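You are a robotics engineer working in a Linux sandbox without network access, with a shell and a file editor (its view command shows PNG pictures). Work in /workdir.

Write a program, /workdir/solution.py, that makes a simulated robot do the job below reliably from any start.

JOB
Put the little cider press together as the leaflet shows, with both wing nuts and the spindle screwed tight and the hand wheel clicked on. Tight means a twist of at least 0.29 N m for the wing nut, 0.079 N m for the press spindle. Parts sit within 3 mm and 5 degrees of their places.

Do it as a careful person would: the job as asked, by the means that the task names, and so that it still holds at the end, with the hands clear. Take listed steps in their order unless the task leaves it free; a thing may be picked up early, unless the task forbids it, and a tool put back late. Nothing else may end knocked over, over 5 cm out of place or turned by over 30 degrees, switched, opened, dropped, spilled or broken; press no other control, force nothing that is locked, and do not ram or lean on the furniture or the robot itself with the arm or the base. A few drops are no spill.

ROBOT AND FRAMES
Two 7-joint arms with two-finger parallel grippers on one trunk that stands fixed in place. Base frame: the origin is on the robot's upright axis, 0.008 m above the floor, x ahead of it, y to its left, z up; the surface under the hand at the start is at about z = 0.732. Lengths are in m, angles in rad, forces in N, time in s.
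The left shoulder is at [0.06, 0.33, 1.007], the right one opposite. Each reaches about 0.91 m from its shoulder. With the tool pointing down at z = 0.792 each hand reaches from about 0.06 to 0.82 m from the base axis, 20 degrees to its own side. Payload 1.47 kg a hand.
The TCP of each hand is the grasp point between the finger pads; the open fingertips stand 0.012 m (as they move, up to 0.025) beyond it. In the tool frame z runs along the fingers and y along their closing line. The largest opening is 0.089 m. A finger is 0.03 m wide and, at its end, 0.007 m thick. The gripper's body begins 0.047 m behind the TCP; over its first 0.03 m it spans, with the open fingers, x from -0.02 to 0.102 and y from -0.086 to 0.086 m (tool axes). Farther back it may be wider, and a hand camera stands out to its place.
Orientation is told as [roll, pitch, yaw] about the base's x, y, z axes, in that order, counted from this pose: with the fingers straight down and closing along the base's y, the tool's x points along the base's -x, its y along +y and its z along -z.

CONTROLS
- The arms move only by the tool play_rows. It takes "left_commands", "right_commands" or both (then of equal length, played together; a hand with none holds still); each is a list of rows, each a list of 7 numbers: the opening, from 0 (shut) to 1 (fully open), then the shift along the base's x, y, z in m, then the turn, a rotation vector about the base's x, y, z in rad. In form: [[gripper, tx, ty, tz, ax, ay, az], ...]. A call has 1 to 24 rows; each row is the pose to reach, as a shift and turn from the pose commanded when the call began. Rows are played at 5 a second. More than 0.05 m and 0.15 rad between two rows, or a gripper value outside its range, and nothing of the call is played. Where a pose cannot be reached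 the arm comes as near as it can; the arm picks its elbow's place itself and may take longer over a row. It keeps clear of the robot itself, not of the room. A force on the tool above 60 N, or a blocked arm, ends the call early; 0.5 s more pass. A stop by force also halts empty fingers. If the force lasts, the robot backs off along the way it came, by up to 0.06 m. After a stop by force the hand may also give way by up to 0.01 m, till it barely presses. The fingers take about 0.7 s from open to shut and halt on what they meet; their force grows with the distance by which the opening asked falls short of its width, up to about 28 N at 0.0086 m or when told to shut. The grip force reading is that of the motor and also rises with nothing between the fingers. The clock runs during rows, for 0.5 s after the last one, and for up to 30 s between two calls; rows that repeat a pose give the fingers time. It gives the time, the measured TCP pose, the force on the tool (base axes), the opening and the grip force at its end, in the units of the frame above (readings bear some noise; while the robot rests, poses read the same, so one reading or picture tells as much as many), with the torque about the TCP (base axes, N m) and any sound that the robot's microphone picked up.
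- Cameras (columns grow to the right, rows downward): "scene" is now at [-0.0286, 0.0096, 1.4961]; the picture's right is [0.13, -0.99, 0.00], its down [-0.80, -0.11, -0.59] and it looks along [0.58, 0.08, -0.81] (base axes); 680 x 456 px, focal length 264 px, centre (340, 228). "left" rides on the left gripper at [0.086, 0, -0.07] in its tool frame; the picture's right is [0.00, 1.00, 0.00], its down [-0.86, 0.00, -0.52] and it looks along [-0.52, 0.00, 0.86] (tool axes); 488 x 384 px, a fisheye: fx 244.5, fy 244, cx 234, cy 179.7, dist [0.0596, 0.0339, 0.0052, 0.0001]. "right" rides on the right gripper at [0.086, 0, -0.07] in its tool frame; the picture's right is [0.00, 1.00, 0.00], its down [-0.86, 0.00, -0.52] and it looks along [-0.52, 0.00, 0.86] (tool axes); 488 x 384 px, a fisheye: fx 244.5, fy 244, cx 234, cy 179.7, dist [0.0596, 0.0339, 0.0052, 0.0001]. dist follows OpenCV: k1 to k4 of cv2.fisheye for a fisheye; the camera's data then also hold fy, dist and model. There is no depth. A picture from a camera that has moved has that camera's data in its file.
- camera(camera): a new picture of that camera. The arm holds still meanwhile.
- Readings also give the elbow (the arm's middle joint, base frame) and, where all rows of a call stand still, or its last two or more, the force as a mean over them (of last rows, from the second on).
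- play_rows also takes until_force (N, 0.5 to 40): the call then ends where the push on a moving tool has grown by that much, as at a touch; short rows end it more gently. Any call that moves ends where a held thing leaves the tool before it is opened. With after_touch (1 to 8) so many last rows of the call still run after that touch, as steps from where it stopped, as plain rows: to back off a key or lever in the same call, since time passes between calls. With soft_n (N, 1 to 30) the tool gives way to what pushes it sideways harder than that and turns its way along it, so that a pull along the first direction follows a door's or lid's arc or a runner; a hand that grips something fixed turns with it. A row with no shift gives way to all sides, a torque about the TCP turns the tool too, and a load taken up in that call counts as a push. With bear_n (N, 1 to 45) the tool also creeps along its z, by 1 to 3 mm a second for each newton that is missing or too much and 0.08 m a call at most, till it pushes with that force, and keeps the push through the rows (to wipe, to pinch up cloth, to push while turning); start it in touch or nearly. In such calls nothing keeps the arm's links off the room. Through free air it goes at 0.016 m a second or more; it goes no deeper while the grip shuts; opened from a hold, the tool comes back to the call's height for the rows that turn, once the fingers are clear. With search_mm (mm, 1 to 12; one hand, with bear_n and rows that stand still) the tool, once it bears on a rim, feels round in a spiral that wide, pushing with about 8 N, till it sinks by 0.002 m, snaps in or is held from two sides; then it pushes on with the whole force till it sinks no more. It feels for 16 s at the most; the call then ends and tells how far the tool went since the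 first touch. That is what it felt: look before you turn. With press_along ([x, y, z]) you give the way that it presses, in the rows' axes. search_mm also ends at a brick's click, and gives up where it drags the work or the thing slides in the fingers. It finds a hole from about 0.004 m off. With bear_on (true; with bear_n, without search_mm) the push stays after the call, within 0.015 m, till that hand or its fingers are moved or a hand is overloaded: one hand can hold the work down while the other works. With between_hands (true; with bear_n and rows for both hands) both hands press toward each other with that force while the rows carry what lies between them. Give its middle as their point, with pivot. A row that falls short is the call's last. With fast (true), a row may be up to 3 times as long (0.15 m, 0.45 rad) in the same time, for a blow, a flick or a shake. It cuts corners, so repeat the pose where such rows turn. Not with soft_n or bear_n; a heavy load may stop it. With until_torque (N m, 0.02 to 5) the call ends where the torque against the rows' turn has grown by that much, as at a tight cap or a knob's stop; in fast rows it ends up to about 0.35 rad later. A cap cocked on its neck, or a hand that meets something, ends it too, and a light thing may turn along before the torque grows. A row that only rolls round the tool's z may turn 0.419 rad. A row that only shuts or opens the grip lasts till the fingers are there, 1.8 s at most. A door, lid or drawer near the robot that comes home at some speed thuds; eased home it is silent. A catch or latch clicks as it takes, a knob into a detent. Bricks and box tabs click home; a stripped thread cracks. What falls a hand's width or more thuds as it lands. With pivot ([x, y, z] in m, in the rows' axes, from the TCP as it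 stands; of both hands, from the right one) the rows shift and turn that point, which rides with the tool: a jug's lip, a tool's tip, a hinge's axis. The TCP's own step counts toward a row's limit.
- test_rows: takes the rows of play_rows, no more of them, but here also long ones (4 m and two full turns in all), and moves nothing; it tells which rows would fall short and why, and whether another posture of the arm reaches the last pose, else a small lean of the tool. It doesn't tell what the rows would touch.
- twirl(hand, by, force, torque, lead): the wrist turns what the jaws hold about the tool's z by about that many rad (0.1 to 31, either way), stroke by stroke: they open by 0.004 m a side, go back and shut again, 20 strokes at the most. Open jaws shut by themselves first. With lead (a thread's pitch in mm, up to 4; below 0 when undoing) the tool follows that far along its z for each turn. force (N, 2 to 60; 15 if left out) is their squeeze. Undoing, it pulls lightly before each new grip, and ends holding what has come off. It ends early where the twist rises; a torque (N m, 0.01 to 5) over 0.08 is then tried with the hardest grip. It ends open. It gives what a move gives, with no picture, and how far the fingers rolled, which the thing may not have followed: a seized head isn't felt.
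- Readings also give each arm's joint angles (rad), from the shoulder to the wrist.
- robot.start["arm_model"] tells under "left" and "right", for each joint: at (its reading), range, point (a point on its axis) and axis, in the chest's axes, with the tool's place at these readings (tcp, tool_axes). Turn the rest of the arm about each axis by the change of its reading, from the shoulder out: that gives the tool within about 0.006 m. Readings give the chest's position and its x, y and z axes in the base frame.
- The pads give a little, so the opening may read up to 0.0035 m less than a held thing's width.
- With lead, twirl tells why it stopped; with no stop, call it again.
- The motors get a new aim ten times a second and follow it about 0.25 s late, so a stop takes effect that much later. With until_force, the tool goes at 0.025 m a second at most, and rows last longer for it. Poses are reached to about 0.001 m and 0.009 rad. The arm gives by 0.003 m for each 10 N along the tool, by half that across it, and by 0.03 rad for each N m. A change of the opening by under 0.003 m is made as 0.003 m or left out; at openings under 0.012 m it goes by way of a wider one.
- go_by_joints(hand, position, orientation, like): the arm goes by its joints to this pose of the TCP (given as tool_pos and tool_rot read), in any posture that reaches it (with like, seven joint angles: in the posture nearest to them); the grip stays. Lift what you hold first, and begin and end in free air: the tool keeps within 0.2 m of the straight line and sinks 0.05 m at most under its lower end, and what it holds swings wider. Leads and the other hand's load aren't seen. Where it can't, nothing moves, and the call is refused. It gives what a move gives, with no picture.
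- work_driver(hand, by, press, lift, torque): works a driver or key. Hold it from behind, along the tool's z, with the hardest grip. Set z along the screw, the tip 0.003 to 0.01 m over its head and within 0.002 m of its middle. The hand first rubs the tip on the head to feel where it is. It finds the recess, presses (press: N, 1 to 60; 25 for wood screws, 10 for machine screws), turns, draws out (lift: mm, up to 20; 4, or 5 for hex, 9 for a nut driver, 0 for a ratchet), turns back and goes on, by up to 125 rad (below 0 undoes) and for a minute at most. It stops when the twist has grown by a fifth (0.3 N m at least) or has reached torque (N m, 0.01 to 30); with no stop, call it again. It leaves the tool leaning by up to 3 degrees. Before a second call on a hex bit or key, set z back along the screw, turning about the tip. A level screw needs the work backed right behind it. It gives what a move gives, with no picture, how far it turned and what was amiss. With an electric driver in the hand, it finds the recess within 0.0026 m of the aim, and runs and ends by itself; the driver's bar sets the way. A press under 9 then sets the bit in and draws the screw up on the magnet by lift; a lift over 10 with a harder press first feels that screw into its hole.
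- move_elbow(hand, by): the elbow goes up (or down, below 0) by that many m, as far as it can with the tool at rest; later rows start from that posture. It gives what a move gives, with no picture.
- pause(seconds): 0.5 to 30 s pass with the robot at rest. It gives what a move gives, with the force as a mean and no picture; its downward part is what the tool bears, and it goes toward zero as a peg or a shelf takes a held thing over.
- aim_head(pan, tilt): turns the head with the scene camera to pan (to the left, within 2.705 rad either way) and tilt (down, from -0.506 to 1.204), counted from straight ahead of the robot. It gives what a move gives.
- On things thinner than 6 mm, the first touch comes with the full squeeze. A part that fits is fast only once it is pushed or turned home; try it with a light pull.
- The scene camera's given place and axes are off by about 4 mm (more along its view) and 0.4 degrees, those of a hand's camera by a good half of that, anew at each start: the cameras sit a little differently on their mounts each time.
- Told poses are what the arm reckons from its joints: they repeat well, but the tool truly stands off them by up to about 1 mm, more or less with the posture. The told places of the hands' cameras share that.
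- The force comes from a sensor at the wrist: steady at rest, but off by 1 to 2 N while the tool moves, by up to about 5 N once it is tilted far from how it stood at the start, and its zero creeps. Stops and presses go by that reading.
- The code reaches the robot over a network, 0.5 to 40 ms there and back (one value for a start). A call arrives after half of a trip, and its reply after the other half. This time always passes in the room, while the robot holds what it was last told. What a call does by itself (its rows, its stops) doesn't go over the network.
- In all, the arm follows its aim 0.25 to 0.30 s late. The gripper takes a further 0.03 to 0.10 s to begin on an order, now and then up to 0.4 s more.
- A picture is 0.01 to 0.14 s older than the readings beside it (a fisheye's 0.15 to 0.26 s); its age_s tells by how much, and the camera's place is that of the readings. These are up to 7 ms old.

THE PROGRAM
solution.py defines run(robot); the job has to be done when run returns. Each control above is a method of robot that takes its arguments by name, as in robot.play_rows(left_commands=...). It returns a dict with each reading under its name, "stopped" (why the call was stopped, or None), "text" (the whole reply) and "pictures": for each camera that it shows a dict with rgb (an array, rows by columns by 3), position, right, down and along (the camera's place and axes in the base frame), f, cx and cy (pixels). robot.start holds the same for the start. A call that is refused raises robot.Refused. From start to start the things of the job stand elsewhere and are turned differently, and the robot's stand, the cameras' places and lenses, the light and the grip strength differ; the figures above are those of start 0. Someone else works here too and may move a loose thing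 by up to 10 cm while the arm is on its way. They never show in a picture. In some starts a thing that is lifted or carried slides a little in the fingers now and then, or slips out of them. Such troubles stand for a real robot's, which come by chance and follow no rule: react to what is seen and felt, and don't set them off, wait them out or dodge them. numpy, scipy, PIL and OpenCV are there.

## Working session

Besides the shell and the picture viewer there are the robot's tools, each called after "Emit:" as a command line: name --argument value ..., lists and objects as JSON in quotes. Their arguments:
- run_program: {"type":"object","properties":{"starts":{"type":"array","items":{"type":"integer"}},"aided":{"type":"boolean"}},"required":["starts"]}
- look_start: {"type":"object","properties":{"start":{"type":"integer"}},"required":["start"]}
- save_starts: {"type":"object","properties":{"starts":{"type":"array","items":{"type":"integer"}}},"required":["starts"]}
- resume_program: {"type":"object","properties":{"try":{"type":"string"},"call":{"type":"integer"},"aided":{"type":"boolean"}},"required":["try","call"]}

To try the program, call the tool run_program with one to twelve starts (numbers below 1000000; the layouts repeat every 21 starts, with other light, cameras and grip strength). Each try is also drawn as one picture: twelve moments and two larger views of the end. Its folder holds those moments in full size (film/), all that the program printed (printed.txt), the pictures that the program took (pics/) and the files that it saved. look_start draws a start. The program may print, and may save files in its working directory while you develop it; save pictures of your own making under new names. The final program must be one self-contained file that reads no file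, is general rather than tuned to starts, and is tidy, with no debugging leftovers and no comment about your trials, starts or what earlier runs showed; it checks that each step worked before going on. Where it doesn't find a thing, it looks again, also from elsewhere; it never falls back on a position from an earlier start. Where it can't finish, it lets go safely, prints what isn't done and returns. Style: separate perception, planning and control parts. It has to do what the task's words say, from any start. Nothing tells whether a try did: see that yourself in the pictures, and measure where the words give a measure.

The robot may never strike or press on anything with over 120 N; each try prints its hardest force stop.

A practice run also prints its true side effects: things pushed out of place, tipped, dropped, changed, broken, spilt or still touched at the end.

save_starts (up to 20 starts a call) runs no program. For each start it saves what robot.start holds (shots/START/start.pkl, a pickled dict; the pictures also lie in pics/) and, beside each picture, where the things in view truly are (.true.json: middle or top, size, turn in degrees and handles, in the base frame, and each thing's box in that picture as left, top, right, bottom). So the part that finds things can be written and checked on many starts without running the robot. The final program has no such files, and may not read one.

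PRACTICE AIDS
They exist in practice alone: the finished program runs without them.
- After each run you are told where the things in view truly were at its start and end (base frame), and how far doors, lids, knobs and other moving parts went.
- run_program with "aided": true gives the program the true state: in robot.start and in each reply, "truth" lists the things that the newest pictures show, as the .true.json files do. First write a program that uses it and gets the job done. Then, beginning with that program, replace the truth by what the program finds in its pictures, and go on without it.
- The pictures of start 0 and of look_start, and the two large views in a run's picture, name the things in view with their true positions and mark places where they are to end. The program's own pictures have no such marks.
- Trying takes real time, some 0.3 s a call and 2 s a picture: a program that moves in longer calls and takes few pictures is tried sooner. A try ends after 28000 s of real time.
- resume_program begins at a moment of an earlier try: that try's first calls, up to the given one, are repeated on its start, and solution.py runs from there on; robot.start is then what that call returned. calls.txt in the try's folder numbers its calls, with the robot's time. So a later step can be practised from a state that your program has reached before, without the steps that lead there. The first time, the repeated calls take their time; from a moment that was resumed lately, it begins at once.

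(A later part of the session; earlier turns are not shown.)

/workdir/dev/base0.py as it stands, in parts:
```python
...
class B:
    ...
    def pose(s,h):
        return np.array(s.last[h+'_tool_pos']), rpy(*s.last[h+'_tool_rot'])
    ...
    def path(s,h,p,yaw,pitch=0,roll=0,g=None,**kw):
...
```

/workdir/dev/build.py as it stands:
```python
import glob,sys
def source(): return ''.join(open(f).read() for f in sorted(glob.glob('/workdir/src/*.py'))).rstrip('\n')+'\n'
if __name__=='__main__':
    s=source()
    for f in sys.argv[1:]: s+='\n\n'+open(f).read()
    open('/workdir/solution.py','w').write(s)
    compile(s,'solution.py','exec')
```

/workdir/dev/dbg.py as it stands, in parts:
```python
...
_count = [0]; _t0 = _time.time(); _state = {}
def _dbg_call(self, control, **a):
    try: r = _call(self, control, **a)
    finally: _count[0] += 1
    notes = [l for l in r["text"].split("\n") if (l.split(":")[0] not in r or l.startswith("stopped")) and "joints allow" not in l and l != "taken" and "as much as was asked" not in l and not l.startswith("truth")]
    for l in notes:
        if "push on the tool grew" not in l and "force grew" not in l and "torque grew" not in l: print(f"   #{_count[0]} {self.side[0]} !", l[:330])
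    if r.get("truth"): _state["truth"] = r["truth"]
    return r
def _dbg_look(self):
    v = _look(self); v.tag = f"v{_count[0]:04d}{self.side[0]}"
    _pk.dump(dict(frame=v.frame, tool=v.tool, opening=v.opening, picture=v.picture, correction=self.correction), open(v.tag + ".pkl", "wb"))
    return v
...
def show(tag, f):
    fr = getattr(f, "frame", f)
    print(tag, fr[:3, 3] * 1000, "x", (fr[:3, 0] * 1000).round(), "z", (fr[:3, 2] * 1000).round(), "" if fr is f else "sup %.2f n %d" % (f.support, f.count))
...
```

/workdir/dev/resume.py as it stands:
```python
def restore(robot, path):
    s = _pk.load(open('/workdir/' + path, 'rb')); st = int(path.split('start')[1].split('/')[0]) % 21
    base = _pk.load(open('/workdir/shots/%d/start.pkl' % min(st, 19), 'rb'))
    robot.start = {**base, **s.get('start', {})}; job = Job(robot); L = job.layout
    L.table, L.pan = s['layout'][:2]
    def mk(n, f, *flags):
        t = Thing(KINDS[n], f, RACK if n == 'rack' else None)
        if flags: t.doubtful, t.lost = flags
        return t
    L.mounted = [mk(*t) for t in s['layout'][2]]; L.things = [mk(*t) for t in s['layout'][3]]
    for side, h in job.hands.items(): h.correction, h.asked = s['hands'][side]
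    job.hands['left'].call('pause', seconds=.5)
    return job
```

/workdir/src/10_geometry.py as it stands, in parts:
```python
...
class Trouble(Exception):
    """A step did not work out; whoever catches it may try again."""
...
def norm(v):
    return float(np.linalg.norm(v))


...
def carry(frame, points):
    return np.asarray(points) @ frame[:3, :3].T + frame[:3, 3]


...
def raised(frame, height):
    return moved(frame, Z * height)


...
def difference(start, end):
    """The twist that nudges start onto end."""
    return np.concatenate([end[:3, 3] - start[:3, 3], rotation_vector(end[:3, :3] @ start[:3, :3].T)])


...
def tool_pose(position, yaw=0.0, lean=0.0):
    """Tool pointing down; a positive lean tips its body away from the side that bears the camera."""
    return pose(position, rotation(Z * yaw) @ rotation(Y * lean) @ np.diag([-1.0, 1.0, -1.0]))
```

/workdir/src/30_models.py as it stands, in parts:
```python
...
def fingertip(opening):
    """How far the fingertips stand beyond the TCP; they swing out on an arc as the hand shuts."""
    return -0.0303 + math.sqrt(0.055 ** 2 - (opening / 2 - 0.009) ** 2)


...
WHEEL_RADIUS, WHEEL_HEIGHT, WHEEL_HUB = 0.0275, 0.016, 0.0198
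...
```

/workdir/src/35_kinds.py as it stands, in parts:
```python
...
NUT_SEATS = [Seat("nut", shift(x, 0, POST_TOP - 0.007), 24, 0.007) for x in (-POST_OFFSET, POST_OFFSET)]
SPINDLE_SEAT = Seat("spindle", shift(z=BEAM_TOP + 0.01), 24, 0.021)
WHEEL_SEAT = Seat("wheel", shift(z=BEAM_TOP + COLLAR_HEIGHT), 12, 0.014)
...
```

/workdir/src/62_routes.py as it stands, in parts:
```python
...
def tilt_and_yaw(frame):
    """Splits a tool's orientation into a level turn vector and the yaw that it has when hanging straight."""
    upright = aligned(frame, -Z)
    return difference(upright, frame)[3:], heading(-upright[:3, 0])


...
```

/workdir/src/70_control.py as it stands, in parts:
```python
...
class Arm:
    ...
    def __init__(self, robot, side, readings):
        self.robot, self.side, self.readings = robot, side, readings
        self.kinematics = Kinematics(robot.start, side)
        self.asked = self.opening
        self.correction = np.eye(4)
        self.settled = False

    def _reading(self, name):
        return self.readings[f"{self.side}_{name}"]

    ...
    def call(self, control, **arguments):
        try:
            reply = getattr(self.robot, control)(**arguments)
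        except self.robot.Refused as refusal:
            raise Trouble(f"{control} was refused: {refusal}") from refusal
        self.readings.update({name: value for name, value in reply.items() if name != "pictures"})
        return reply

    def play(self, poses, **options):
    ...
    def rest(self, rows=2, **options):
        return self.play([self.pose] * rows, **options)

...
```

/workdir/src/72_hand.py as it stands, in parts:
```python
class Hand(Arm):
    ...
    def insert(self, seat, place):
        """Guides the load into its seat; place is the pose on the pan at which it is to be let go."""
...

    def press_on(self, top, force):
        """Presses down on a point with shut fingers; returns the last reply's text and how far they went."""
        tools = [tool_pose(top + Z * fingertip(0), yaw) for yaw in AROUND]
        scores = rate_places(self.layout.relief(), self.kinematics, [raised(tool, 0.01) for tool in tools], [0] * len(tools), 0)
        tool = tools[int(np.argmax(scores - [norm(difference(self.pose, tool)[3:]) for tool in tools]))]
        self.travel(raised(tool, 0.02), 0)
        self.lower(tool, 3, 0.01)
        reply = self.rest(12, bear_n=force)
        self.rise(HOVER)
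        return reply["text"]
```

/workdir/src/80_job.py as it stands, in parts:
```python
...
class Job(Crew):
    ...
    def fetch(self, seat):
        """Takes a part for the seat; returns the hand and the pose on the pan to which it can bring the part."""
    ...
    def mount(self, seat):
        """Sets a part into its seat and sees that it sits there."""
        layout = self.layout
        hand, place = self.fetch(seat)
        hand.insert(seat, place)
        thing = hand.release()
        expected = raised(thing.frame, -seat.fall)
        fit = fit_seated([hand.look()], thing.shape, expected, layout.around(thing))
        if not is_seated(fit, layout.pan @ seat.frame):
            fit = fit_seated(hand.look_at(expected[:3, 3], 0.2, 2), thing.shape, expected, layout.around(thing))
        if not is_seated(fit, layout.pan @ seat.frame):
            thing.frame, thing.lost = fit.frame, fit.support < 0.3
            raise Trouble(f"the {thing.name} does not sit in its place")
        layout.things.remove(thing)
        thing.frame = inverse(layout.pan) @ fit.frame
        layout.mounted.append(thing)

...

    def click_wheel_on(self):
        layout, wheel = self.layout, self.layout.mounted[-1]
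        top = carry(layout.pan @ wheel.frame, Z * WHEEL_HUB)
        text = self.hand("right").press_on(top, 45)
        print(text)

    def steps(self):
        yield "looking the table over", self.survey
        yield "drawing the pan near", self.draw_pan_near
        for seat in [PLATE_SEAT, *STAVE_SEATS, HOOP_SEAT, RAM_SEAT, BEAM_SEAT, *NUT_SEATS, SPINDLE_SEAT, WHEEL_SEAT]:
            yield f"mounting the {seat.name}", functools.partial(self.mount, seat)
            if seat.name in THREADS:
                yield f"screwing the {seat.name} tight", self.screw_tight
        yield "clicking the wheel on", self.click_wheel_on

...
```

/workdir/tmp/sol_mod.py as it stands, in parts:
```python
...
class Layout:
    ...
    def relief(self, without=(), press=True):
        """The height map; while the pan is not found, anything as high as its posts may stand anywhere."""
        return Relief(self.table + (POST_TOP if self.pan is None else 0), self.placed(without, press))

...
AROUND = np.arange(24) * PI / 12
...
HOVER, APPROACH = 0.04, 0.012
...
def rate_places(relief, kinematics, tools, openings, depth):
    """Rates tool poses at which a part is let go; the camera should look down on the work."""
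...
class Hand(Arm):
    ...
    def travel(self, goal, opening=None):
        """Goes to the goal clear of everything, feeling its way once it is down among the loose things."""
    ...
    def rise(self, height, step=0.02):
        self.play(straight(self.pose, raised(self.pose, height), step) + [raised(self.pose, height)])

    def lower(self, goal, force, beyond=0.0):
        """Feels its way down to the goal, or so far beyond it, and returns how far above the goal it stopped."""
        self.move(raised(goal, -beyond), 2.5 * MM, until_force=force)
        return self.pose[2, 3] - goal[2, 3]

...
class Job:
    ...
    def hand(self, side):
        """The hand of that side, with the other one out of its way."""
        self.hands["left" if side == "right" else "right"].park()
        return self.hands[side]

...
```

Emit:
run_program --starts '[0,1]' --aided true

```text
start 0: the program ran to its end; ended at 539 s after 230 calls; force stops 0; side effects: none; picture: runs/023_start0/film.png
truly, at the start (base frame, m): press pan middle [0.57, 0.1, 0.838], turned -85.0 degrees; oak stave middle [0.651, 0.557, 0.792], turned -95.0 degrees; oak stave middle [0.707, 0.552, 0.792], turned -95.0 degrees; oak stave middle [0.647, 0.515, 0.792], turned -95.0 degrees; oak stave middle [0.703, 0.51, 0.792], turned -95.0 degrees; oak stave middle [0.644, 0.473, 0.792], turned -95.0 degrees; oak stave middle [0.699, 0.468, 0.792], turned -95.0 degrees; oak stave middle [0.64, 0.432, 0.792], turned -95.0 degrees; oak stave middle [0.696, 0.426, 0.792], turned -95.0 degrees; oak stave middle [0.636, 0.39, 0.792], turned -95.0 degrees; oak stave middle [0.692, 0.385, 0.792], turned -95.0 degrees; oak stave middle [0.632, 0.348, 0.792], turned -95.0 degrees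; oak stave middle [0.688, 0.343, 0.792], turned -95.0 degrees; drain plate middle [0.441, 0.566, 0.742], turned 25.0 degrees; basket hoop middle [0.328, 0.343, 0.742], turned 34.0 degrees; press ram middle [0.634, -0.101, 0.791], turned -87.0 degrees
truly, at the end (base frame, m): press pan middle [0.511, 0.066, 0.838], turned -84.0 degrees; oak stave middle [0.651, 0.557, 0.792], turned -95.0 degrees; oak stave middle [0.707, 0.552, 0.792], turned -95.0 degrees; oak stave middle [0.647, 0.515, 0.792], turned -95.0 degrees; oak stave middle [0.703, 0.51, 0.792], turned -95.0 degrees; oak stave middle [0.644, 0.473, 0.792], turned -95.0 degrees; oak stave middle [0.699, 0.468, 0.792], turned -95.0 degrees; oak stave middle [0.64, 0.432, 0.792], turned -95.0 degrees; oak stave middle [0.696, 0.426, 0.792], turned -95.0 degrees; oak stave middle [0.636, 0.39, 0.792], turned -95.0 degrees; oak stave middle [0.692, 0.385, 0.792], turned -95.0 degrees; oak stave middle [0.632, 0.348, 0.792], turned -95.0 degrees; oak stave middle [0.688, 0.343, 0.792], turned -95.0 degrees; drain plate middle [0.441, 0.566, 0.742], turned 25.0 degrees; basket hoop middle [0.328, 0.343, 0.742], turned 34.0 degrees; press ram middle [0.634, -0.101, 0.791], turned -87.0 degrees
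opped in row 8 (right hand): it sank and bears again, or is held from two sides; the commanded pose is now the measured one
   fit_seated  v0100r sup 0.62 n 137 at [523.3  67.  938.2] d [-0.3 -0.  -0.1] [0.2 0.2 0. ]
== #100 screwing the spindle tight t=268 real=211
   fit_screw  v0103r sup 0.56 n 148 at [523.3  67.  939.3] d [-0.  -0.1  1.1] [-0.1  0.2 -0. ]
   #105 lower 4N left -0.2 dxy [ 0.  -0.4] F [-0.3  0.6  0.1]
   twists  S0 S0 S1 S-1 S0 S-1 S1 S0 S-1 S0 S1 S-9 8 11 61 tilt 0.3
   fit_screw  v0157r sup 0.52 n 150 at [522.2  66.8 930.9] d [-1.1 -0.2  0.7] [ 0.1 -0.1 -0. ]
== #157 mounting the wheel t=411 real=348
   fit_closely wheel v0161r v0165r sup 0.63 n 438 at [ 712.5 -364.9  732.1] d [-0.8 -0.6  0.5] [2.4 3.6 0. ]
   fit_resting wheel v0169r sup 0.00 n 244 at [ 712.5 -364.9  732.1] d [ 0. -0. -0.] [ 0.  0. -0.]
Trouble: the wheel is not where it was.
== #170 mounting the wheel t=438 real=364
   fit_closely wheel v0174r v0178r sup 0.02 n 445 at [ 710.2 -366.8  740. ] d [-2.3 -1.9  7.9] [ 2.2 -7.  -0.1]
   search wheel sup 0.67 n 737 at [ 631.  -354.1  732.1] scores [1.5, 0.34, 0.33]
   fit_closely wheel v0188r v0192r sup 0.62 n 438 at [ 630.9 -353.9  731.8] d [-0.1  0.2 -0.2] [ 0.8  0.2 -0. ]
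   fit_resting wheel v0196r sup 0.62 n 244 at [ 631.  -353.9  731.9] d [0.2 0.1 0.1] [-0.2  0.4  0. ]
   #198 lower 5N left -0.0 dxy [ 0.6 -0.6] F [-0.3  0.7 -0.1]
   #199 shut 56.1 F [-0.3  0.6  0.4] tilt 3
   fit_held  v0202r sup 0.38 n 231 at [-0.7 -0.2 23.6] d [-0.   0.2  0.5] [-0.  -0.2 -0. ]
   fit_press  v0202r sup 0.65 n 497 at [522.2  65.9 731.3] d [-0.2  2.2  0.4] [ 0.   0.  -0.9]
   #206 lower 5N left 1.4 dxy [-0.2  0.1] F [-0.3  0.9  0.9]
   fit_seated  v0209r sup 0.52 n 243 at [521.7  67.4 946.5] d [-0.4  1.4 -1.1] [-0.5  0.1 -0. ]
== #209 clicking the wheel on t=498 real=406
wheel [521.7  67.4 946.5] x [-66. 998.  -9.] z [  -4.    9. 1000.] 
rel 0.21535297246652896
   #211 lower 3N left -0.9 dxy [0.4 0. ] F [-0.6  0.6  1.1]
5 dz -0.1 [-0.7  0.4  5. ] []
10 dz -0.3 [-1.2  0.2  9.2] []
15 dz -0.5 [-2.3 -1.7 15. ] []
20 dz -1.7 [-3.7 -4.  20.6] []
25 dz -1.7 [-4.2 -5.2 25.1] []
30 dz -1.6 [-2.8 -3.9 30.1] []
35 dz -1.6 [-3.7 -5.1 34.6] []
40 dz -1.6 [-5.1 -6.9 40.5] []
45 dz -1.7 [-5.7 -8.1 45.1] []
   fit_seated  v0224r v0226r v0229r sup 0.62 n 678 at [521.7  66.7 945.8] d [-0.4  0.9 -0.5] [-0.2  0.4  0. ]
wheel [521.7  66.7 945.8] x [-66. 998.  -3.] z [   6.    3. 1000.] sup 0.62 n 678
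rel 0.21458444901334794
The cider press is put together.

start 1: the program ran to its end; ended at 464 s after 200 calls; force stops 0; side effects: none; picture: runs/023_start1/film.png
truly, at the start (base frame, m): press pan middle [0.608, 0.008, 0.842], turned -87.0 degrees; oak stave middle [0.661, 0.412, 0.796], turned -82.0 degrees; oak stave middle [0.716, 0.42, 0.796], turned -82.0 degrees; oak stave middle [0.667, 0.371, 0.796], turned -82.0 degrees; oak stave middle [0.722, 0.379, 0.796], turned -82.0 degrees; oak stave middle [0.673, 0.329, 0.796], turned -82.0 degrees; oak stave middle [0.728, 0.337, 0.796], turned -82.0 degrees; oak stave middle [0.679, 0.288, 0.796], turned -82.0 degrees; oak stave middle [0.734, 0.296, 0.796], turned -82.0 degrees; oak stave middle [0.685, 0.246, 0.796], turned -82.0 degrees; oak stave middle [0.74, 0.254, 0.796], turned -82.0 degrees; oak stave middle [0.69, 0.205, 0.796], turned -82.0 degrees; oak stave middle [0.746, 0.212, 0.796], turned -82.0 degrees; drain plate middle [0.493, 0.432, 0.746], turned 124.0 degrees; basket hoop middle [0.541, 0.261, 0.746], turned -85.0 degrees; press ram middle [0.635, -0.191, 0.795], turned -93.0 degrees
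truly, at the end (base frame, m): press pan middle [0.495, 0.016, 0.842], turned -89.0 degrees; oak stave middle [0.661, 0.412, 0.796], turned -82.0 degrees; oak stave middle [0.716, 0.42, 0.796], turned -82.0 degrees; oak stave middle [0.667, 0.371, 0.796], turned -82.0 degrees; oak stave middle [0.722, 0.379, 0.796], turned -82.0 degrees; oak stave middle [0.673, 0.329, 0.796], turned -82.0 degrees; oak stave middle [0.728, 0.337, 0.796], turned -82.0 degrees; oak stave middle [0.679, 0.288, 0.796], turned -82.0 degrees; oak stave middle [0.734, 0.296, 0.796], turned -82.0 degrees; oak stave middle [0.685, 0.246, 0.796], turned -82.0 degrees; oak stave middle [0.74, 0.254, 0.796], turned -82.0 degrees; oak stave middle [0.69, 0.205, 0.796], turned -82.0 degrees; oak stave middle [0.746, 0.212, 0.796], turned -82.0 degrees; drain plate middle [0.493, 0.432, 0.746], turned 124.0 degrees; basket hoop middle [0.541, 0.261, 0.746], turned -85.0 degrees; press ram middle [0.635, -0.191, 0.795], turned -93.0 degrees
spindle t=189 real=145
   fit_closely spindle v0075r v0079r sup 0.49 n 351 at [ 705.  -467.9  750.1] d [ 0.5 -0.6 -0.5] [-0.4 -0.9  0.5]
   fit_resting spindle v0083r sup 0.49 n 166 at [ 704.9 -467.5  750.2] d [-0.1  0.3  0.1] [0.8 1.6 0.7]
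   #85 lower 5N left 0.6 dxy [0.2 0.2] F [-0.1  0.1  0. ]
   #86 shut 28.8 F [-0.1  0.3  0.1] tilt 0
   fit_held  v0090r sup 0.60 n 119 at [-8.5  0.2 12.7] d [-0.4 -0.1 -0. ] [-0.  -0.6  0.4]
   fit_press  v0090r sup 0.61 n 116 at [505.8  16.7 735.1] d [-0.3  0.6 -0.3] [ 0.   0.  -0.2]
   #92 lower 5N left -1.6 dxy [0.2 0.5] F [ 0.1 -0.1  0.3]
   fit_seated  v0095r sup 0.58 n 131 at [506.3  16.9 942.6] d [ 0.2 -0.1  0.1] [ 0.1  0.4 -0. ]
== #95 screwing the spindle tight t=235 real=175
   fit_screw  v0098r sup 0.52 n 149 at [505.4  16.4 942.3] d [-0.9 -0.6 -0.4] [-0.1 -0.4  0. ]
   #100 lower 4N left -0.0 dxy [-0.2 -0.2] F [-0.3  0.3  0.1]
   twists  S-1 S3 S2 S0 S1 S1 S0 S-1 S2 S2 S2 S-10 13 12 13 12 15 28 tilt 0.1
   fit_screw  v0155r sup 0.53 n 148 at [506.4  16.6 934.3] d [ 1.   0.3 -0.2] [0.2 0.  0. ]
== #155 mounting the wheel t=382 real=313
   fit_closely wheel v0159r v0163r sup 0.67 n 438 at [ 634.  -346.7  746.2] d [-0.4 -0.4  1.4] [ 1.   0.4 -0. ]
   fit_resting wheel v0167r sup 0.57 n 243 at [ 634.3 -346.9  746.1] d [ 0.2 -0.2 -0.2] [ 1.3  0.2 -0. ]
   #169 lower 5N left -0.4 dxy [ 0.5 -0. ] F [-0.5  0.2  0.2]
   #170 shut 56.0 F [-0.5  0.1  0.2] tilt 1
   fit_held  v0173r sup 0.53 n 229 at [-0.   0.2 24.3] d [ 0.  -0.3  1.2] [-0.   1.5 -0. ]
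   fit_press  v0173r sup 0.70 n 702 at [505.9  16.1 734.6] d [ 0.1 -0.6 -0.5] [ 0.   0.  -0.3]
   #176 lower 5N left 0.8 dxy [1.1 0.6] F [-0.4  0.3  0.6]
   fit_seated  v0179r sup 0.53 n 243 at [506.2  16.9 951.2] d [-0.8  0.2  0.7] [-0.1  0.6  0. ]
== #179 clicking the wheel on t=423 real=343
wheel [506.2  16.9 951.2] x [ -23. 1000.    0.] z [  15.    0. 1000.] 
rel 0.21570284956478436
   #181 lower 3N left -1.8 dxy [-0.2  0.2] F [-0.5  0.1  0.4]
5 dz -0.2 [-1.3 -0.4  5.2] []
10 dz -0.2 [-2.2 -0.5 10. ] []
15 dz -0.4 [-3.9 -2.  15.6] []
20 dz -1.2 [-4.8 -3.2 19.8] []
25 dz -1.2 [-6.2 -4.2 24.1] []
30 dz -1.7 [-7.1 -5.1 30.4] []
35 dz -1.7 [-7.9 -5.7 35.6] []
40 dz -1.7 [-9.2 -6.7 39.5] []
45 dz -1.8 [-11.5  -8.8  45.2] []
   fit_seated  v0194r v0196r v0199r sup 0.55 n 678 at [506.5  17.  949.4] d [ 0.6  1.  -0.2] [-0.1  0.1  0. ]
wheel [506.5  17.  949.4] x [ -18. 1000.   -1.] z [   1.    1. 1000.] sup 0.55 n 678
rel 0.21393406784722802
The cider press is put together.
```

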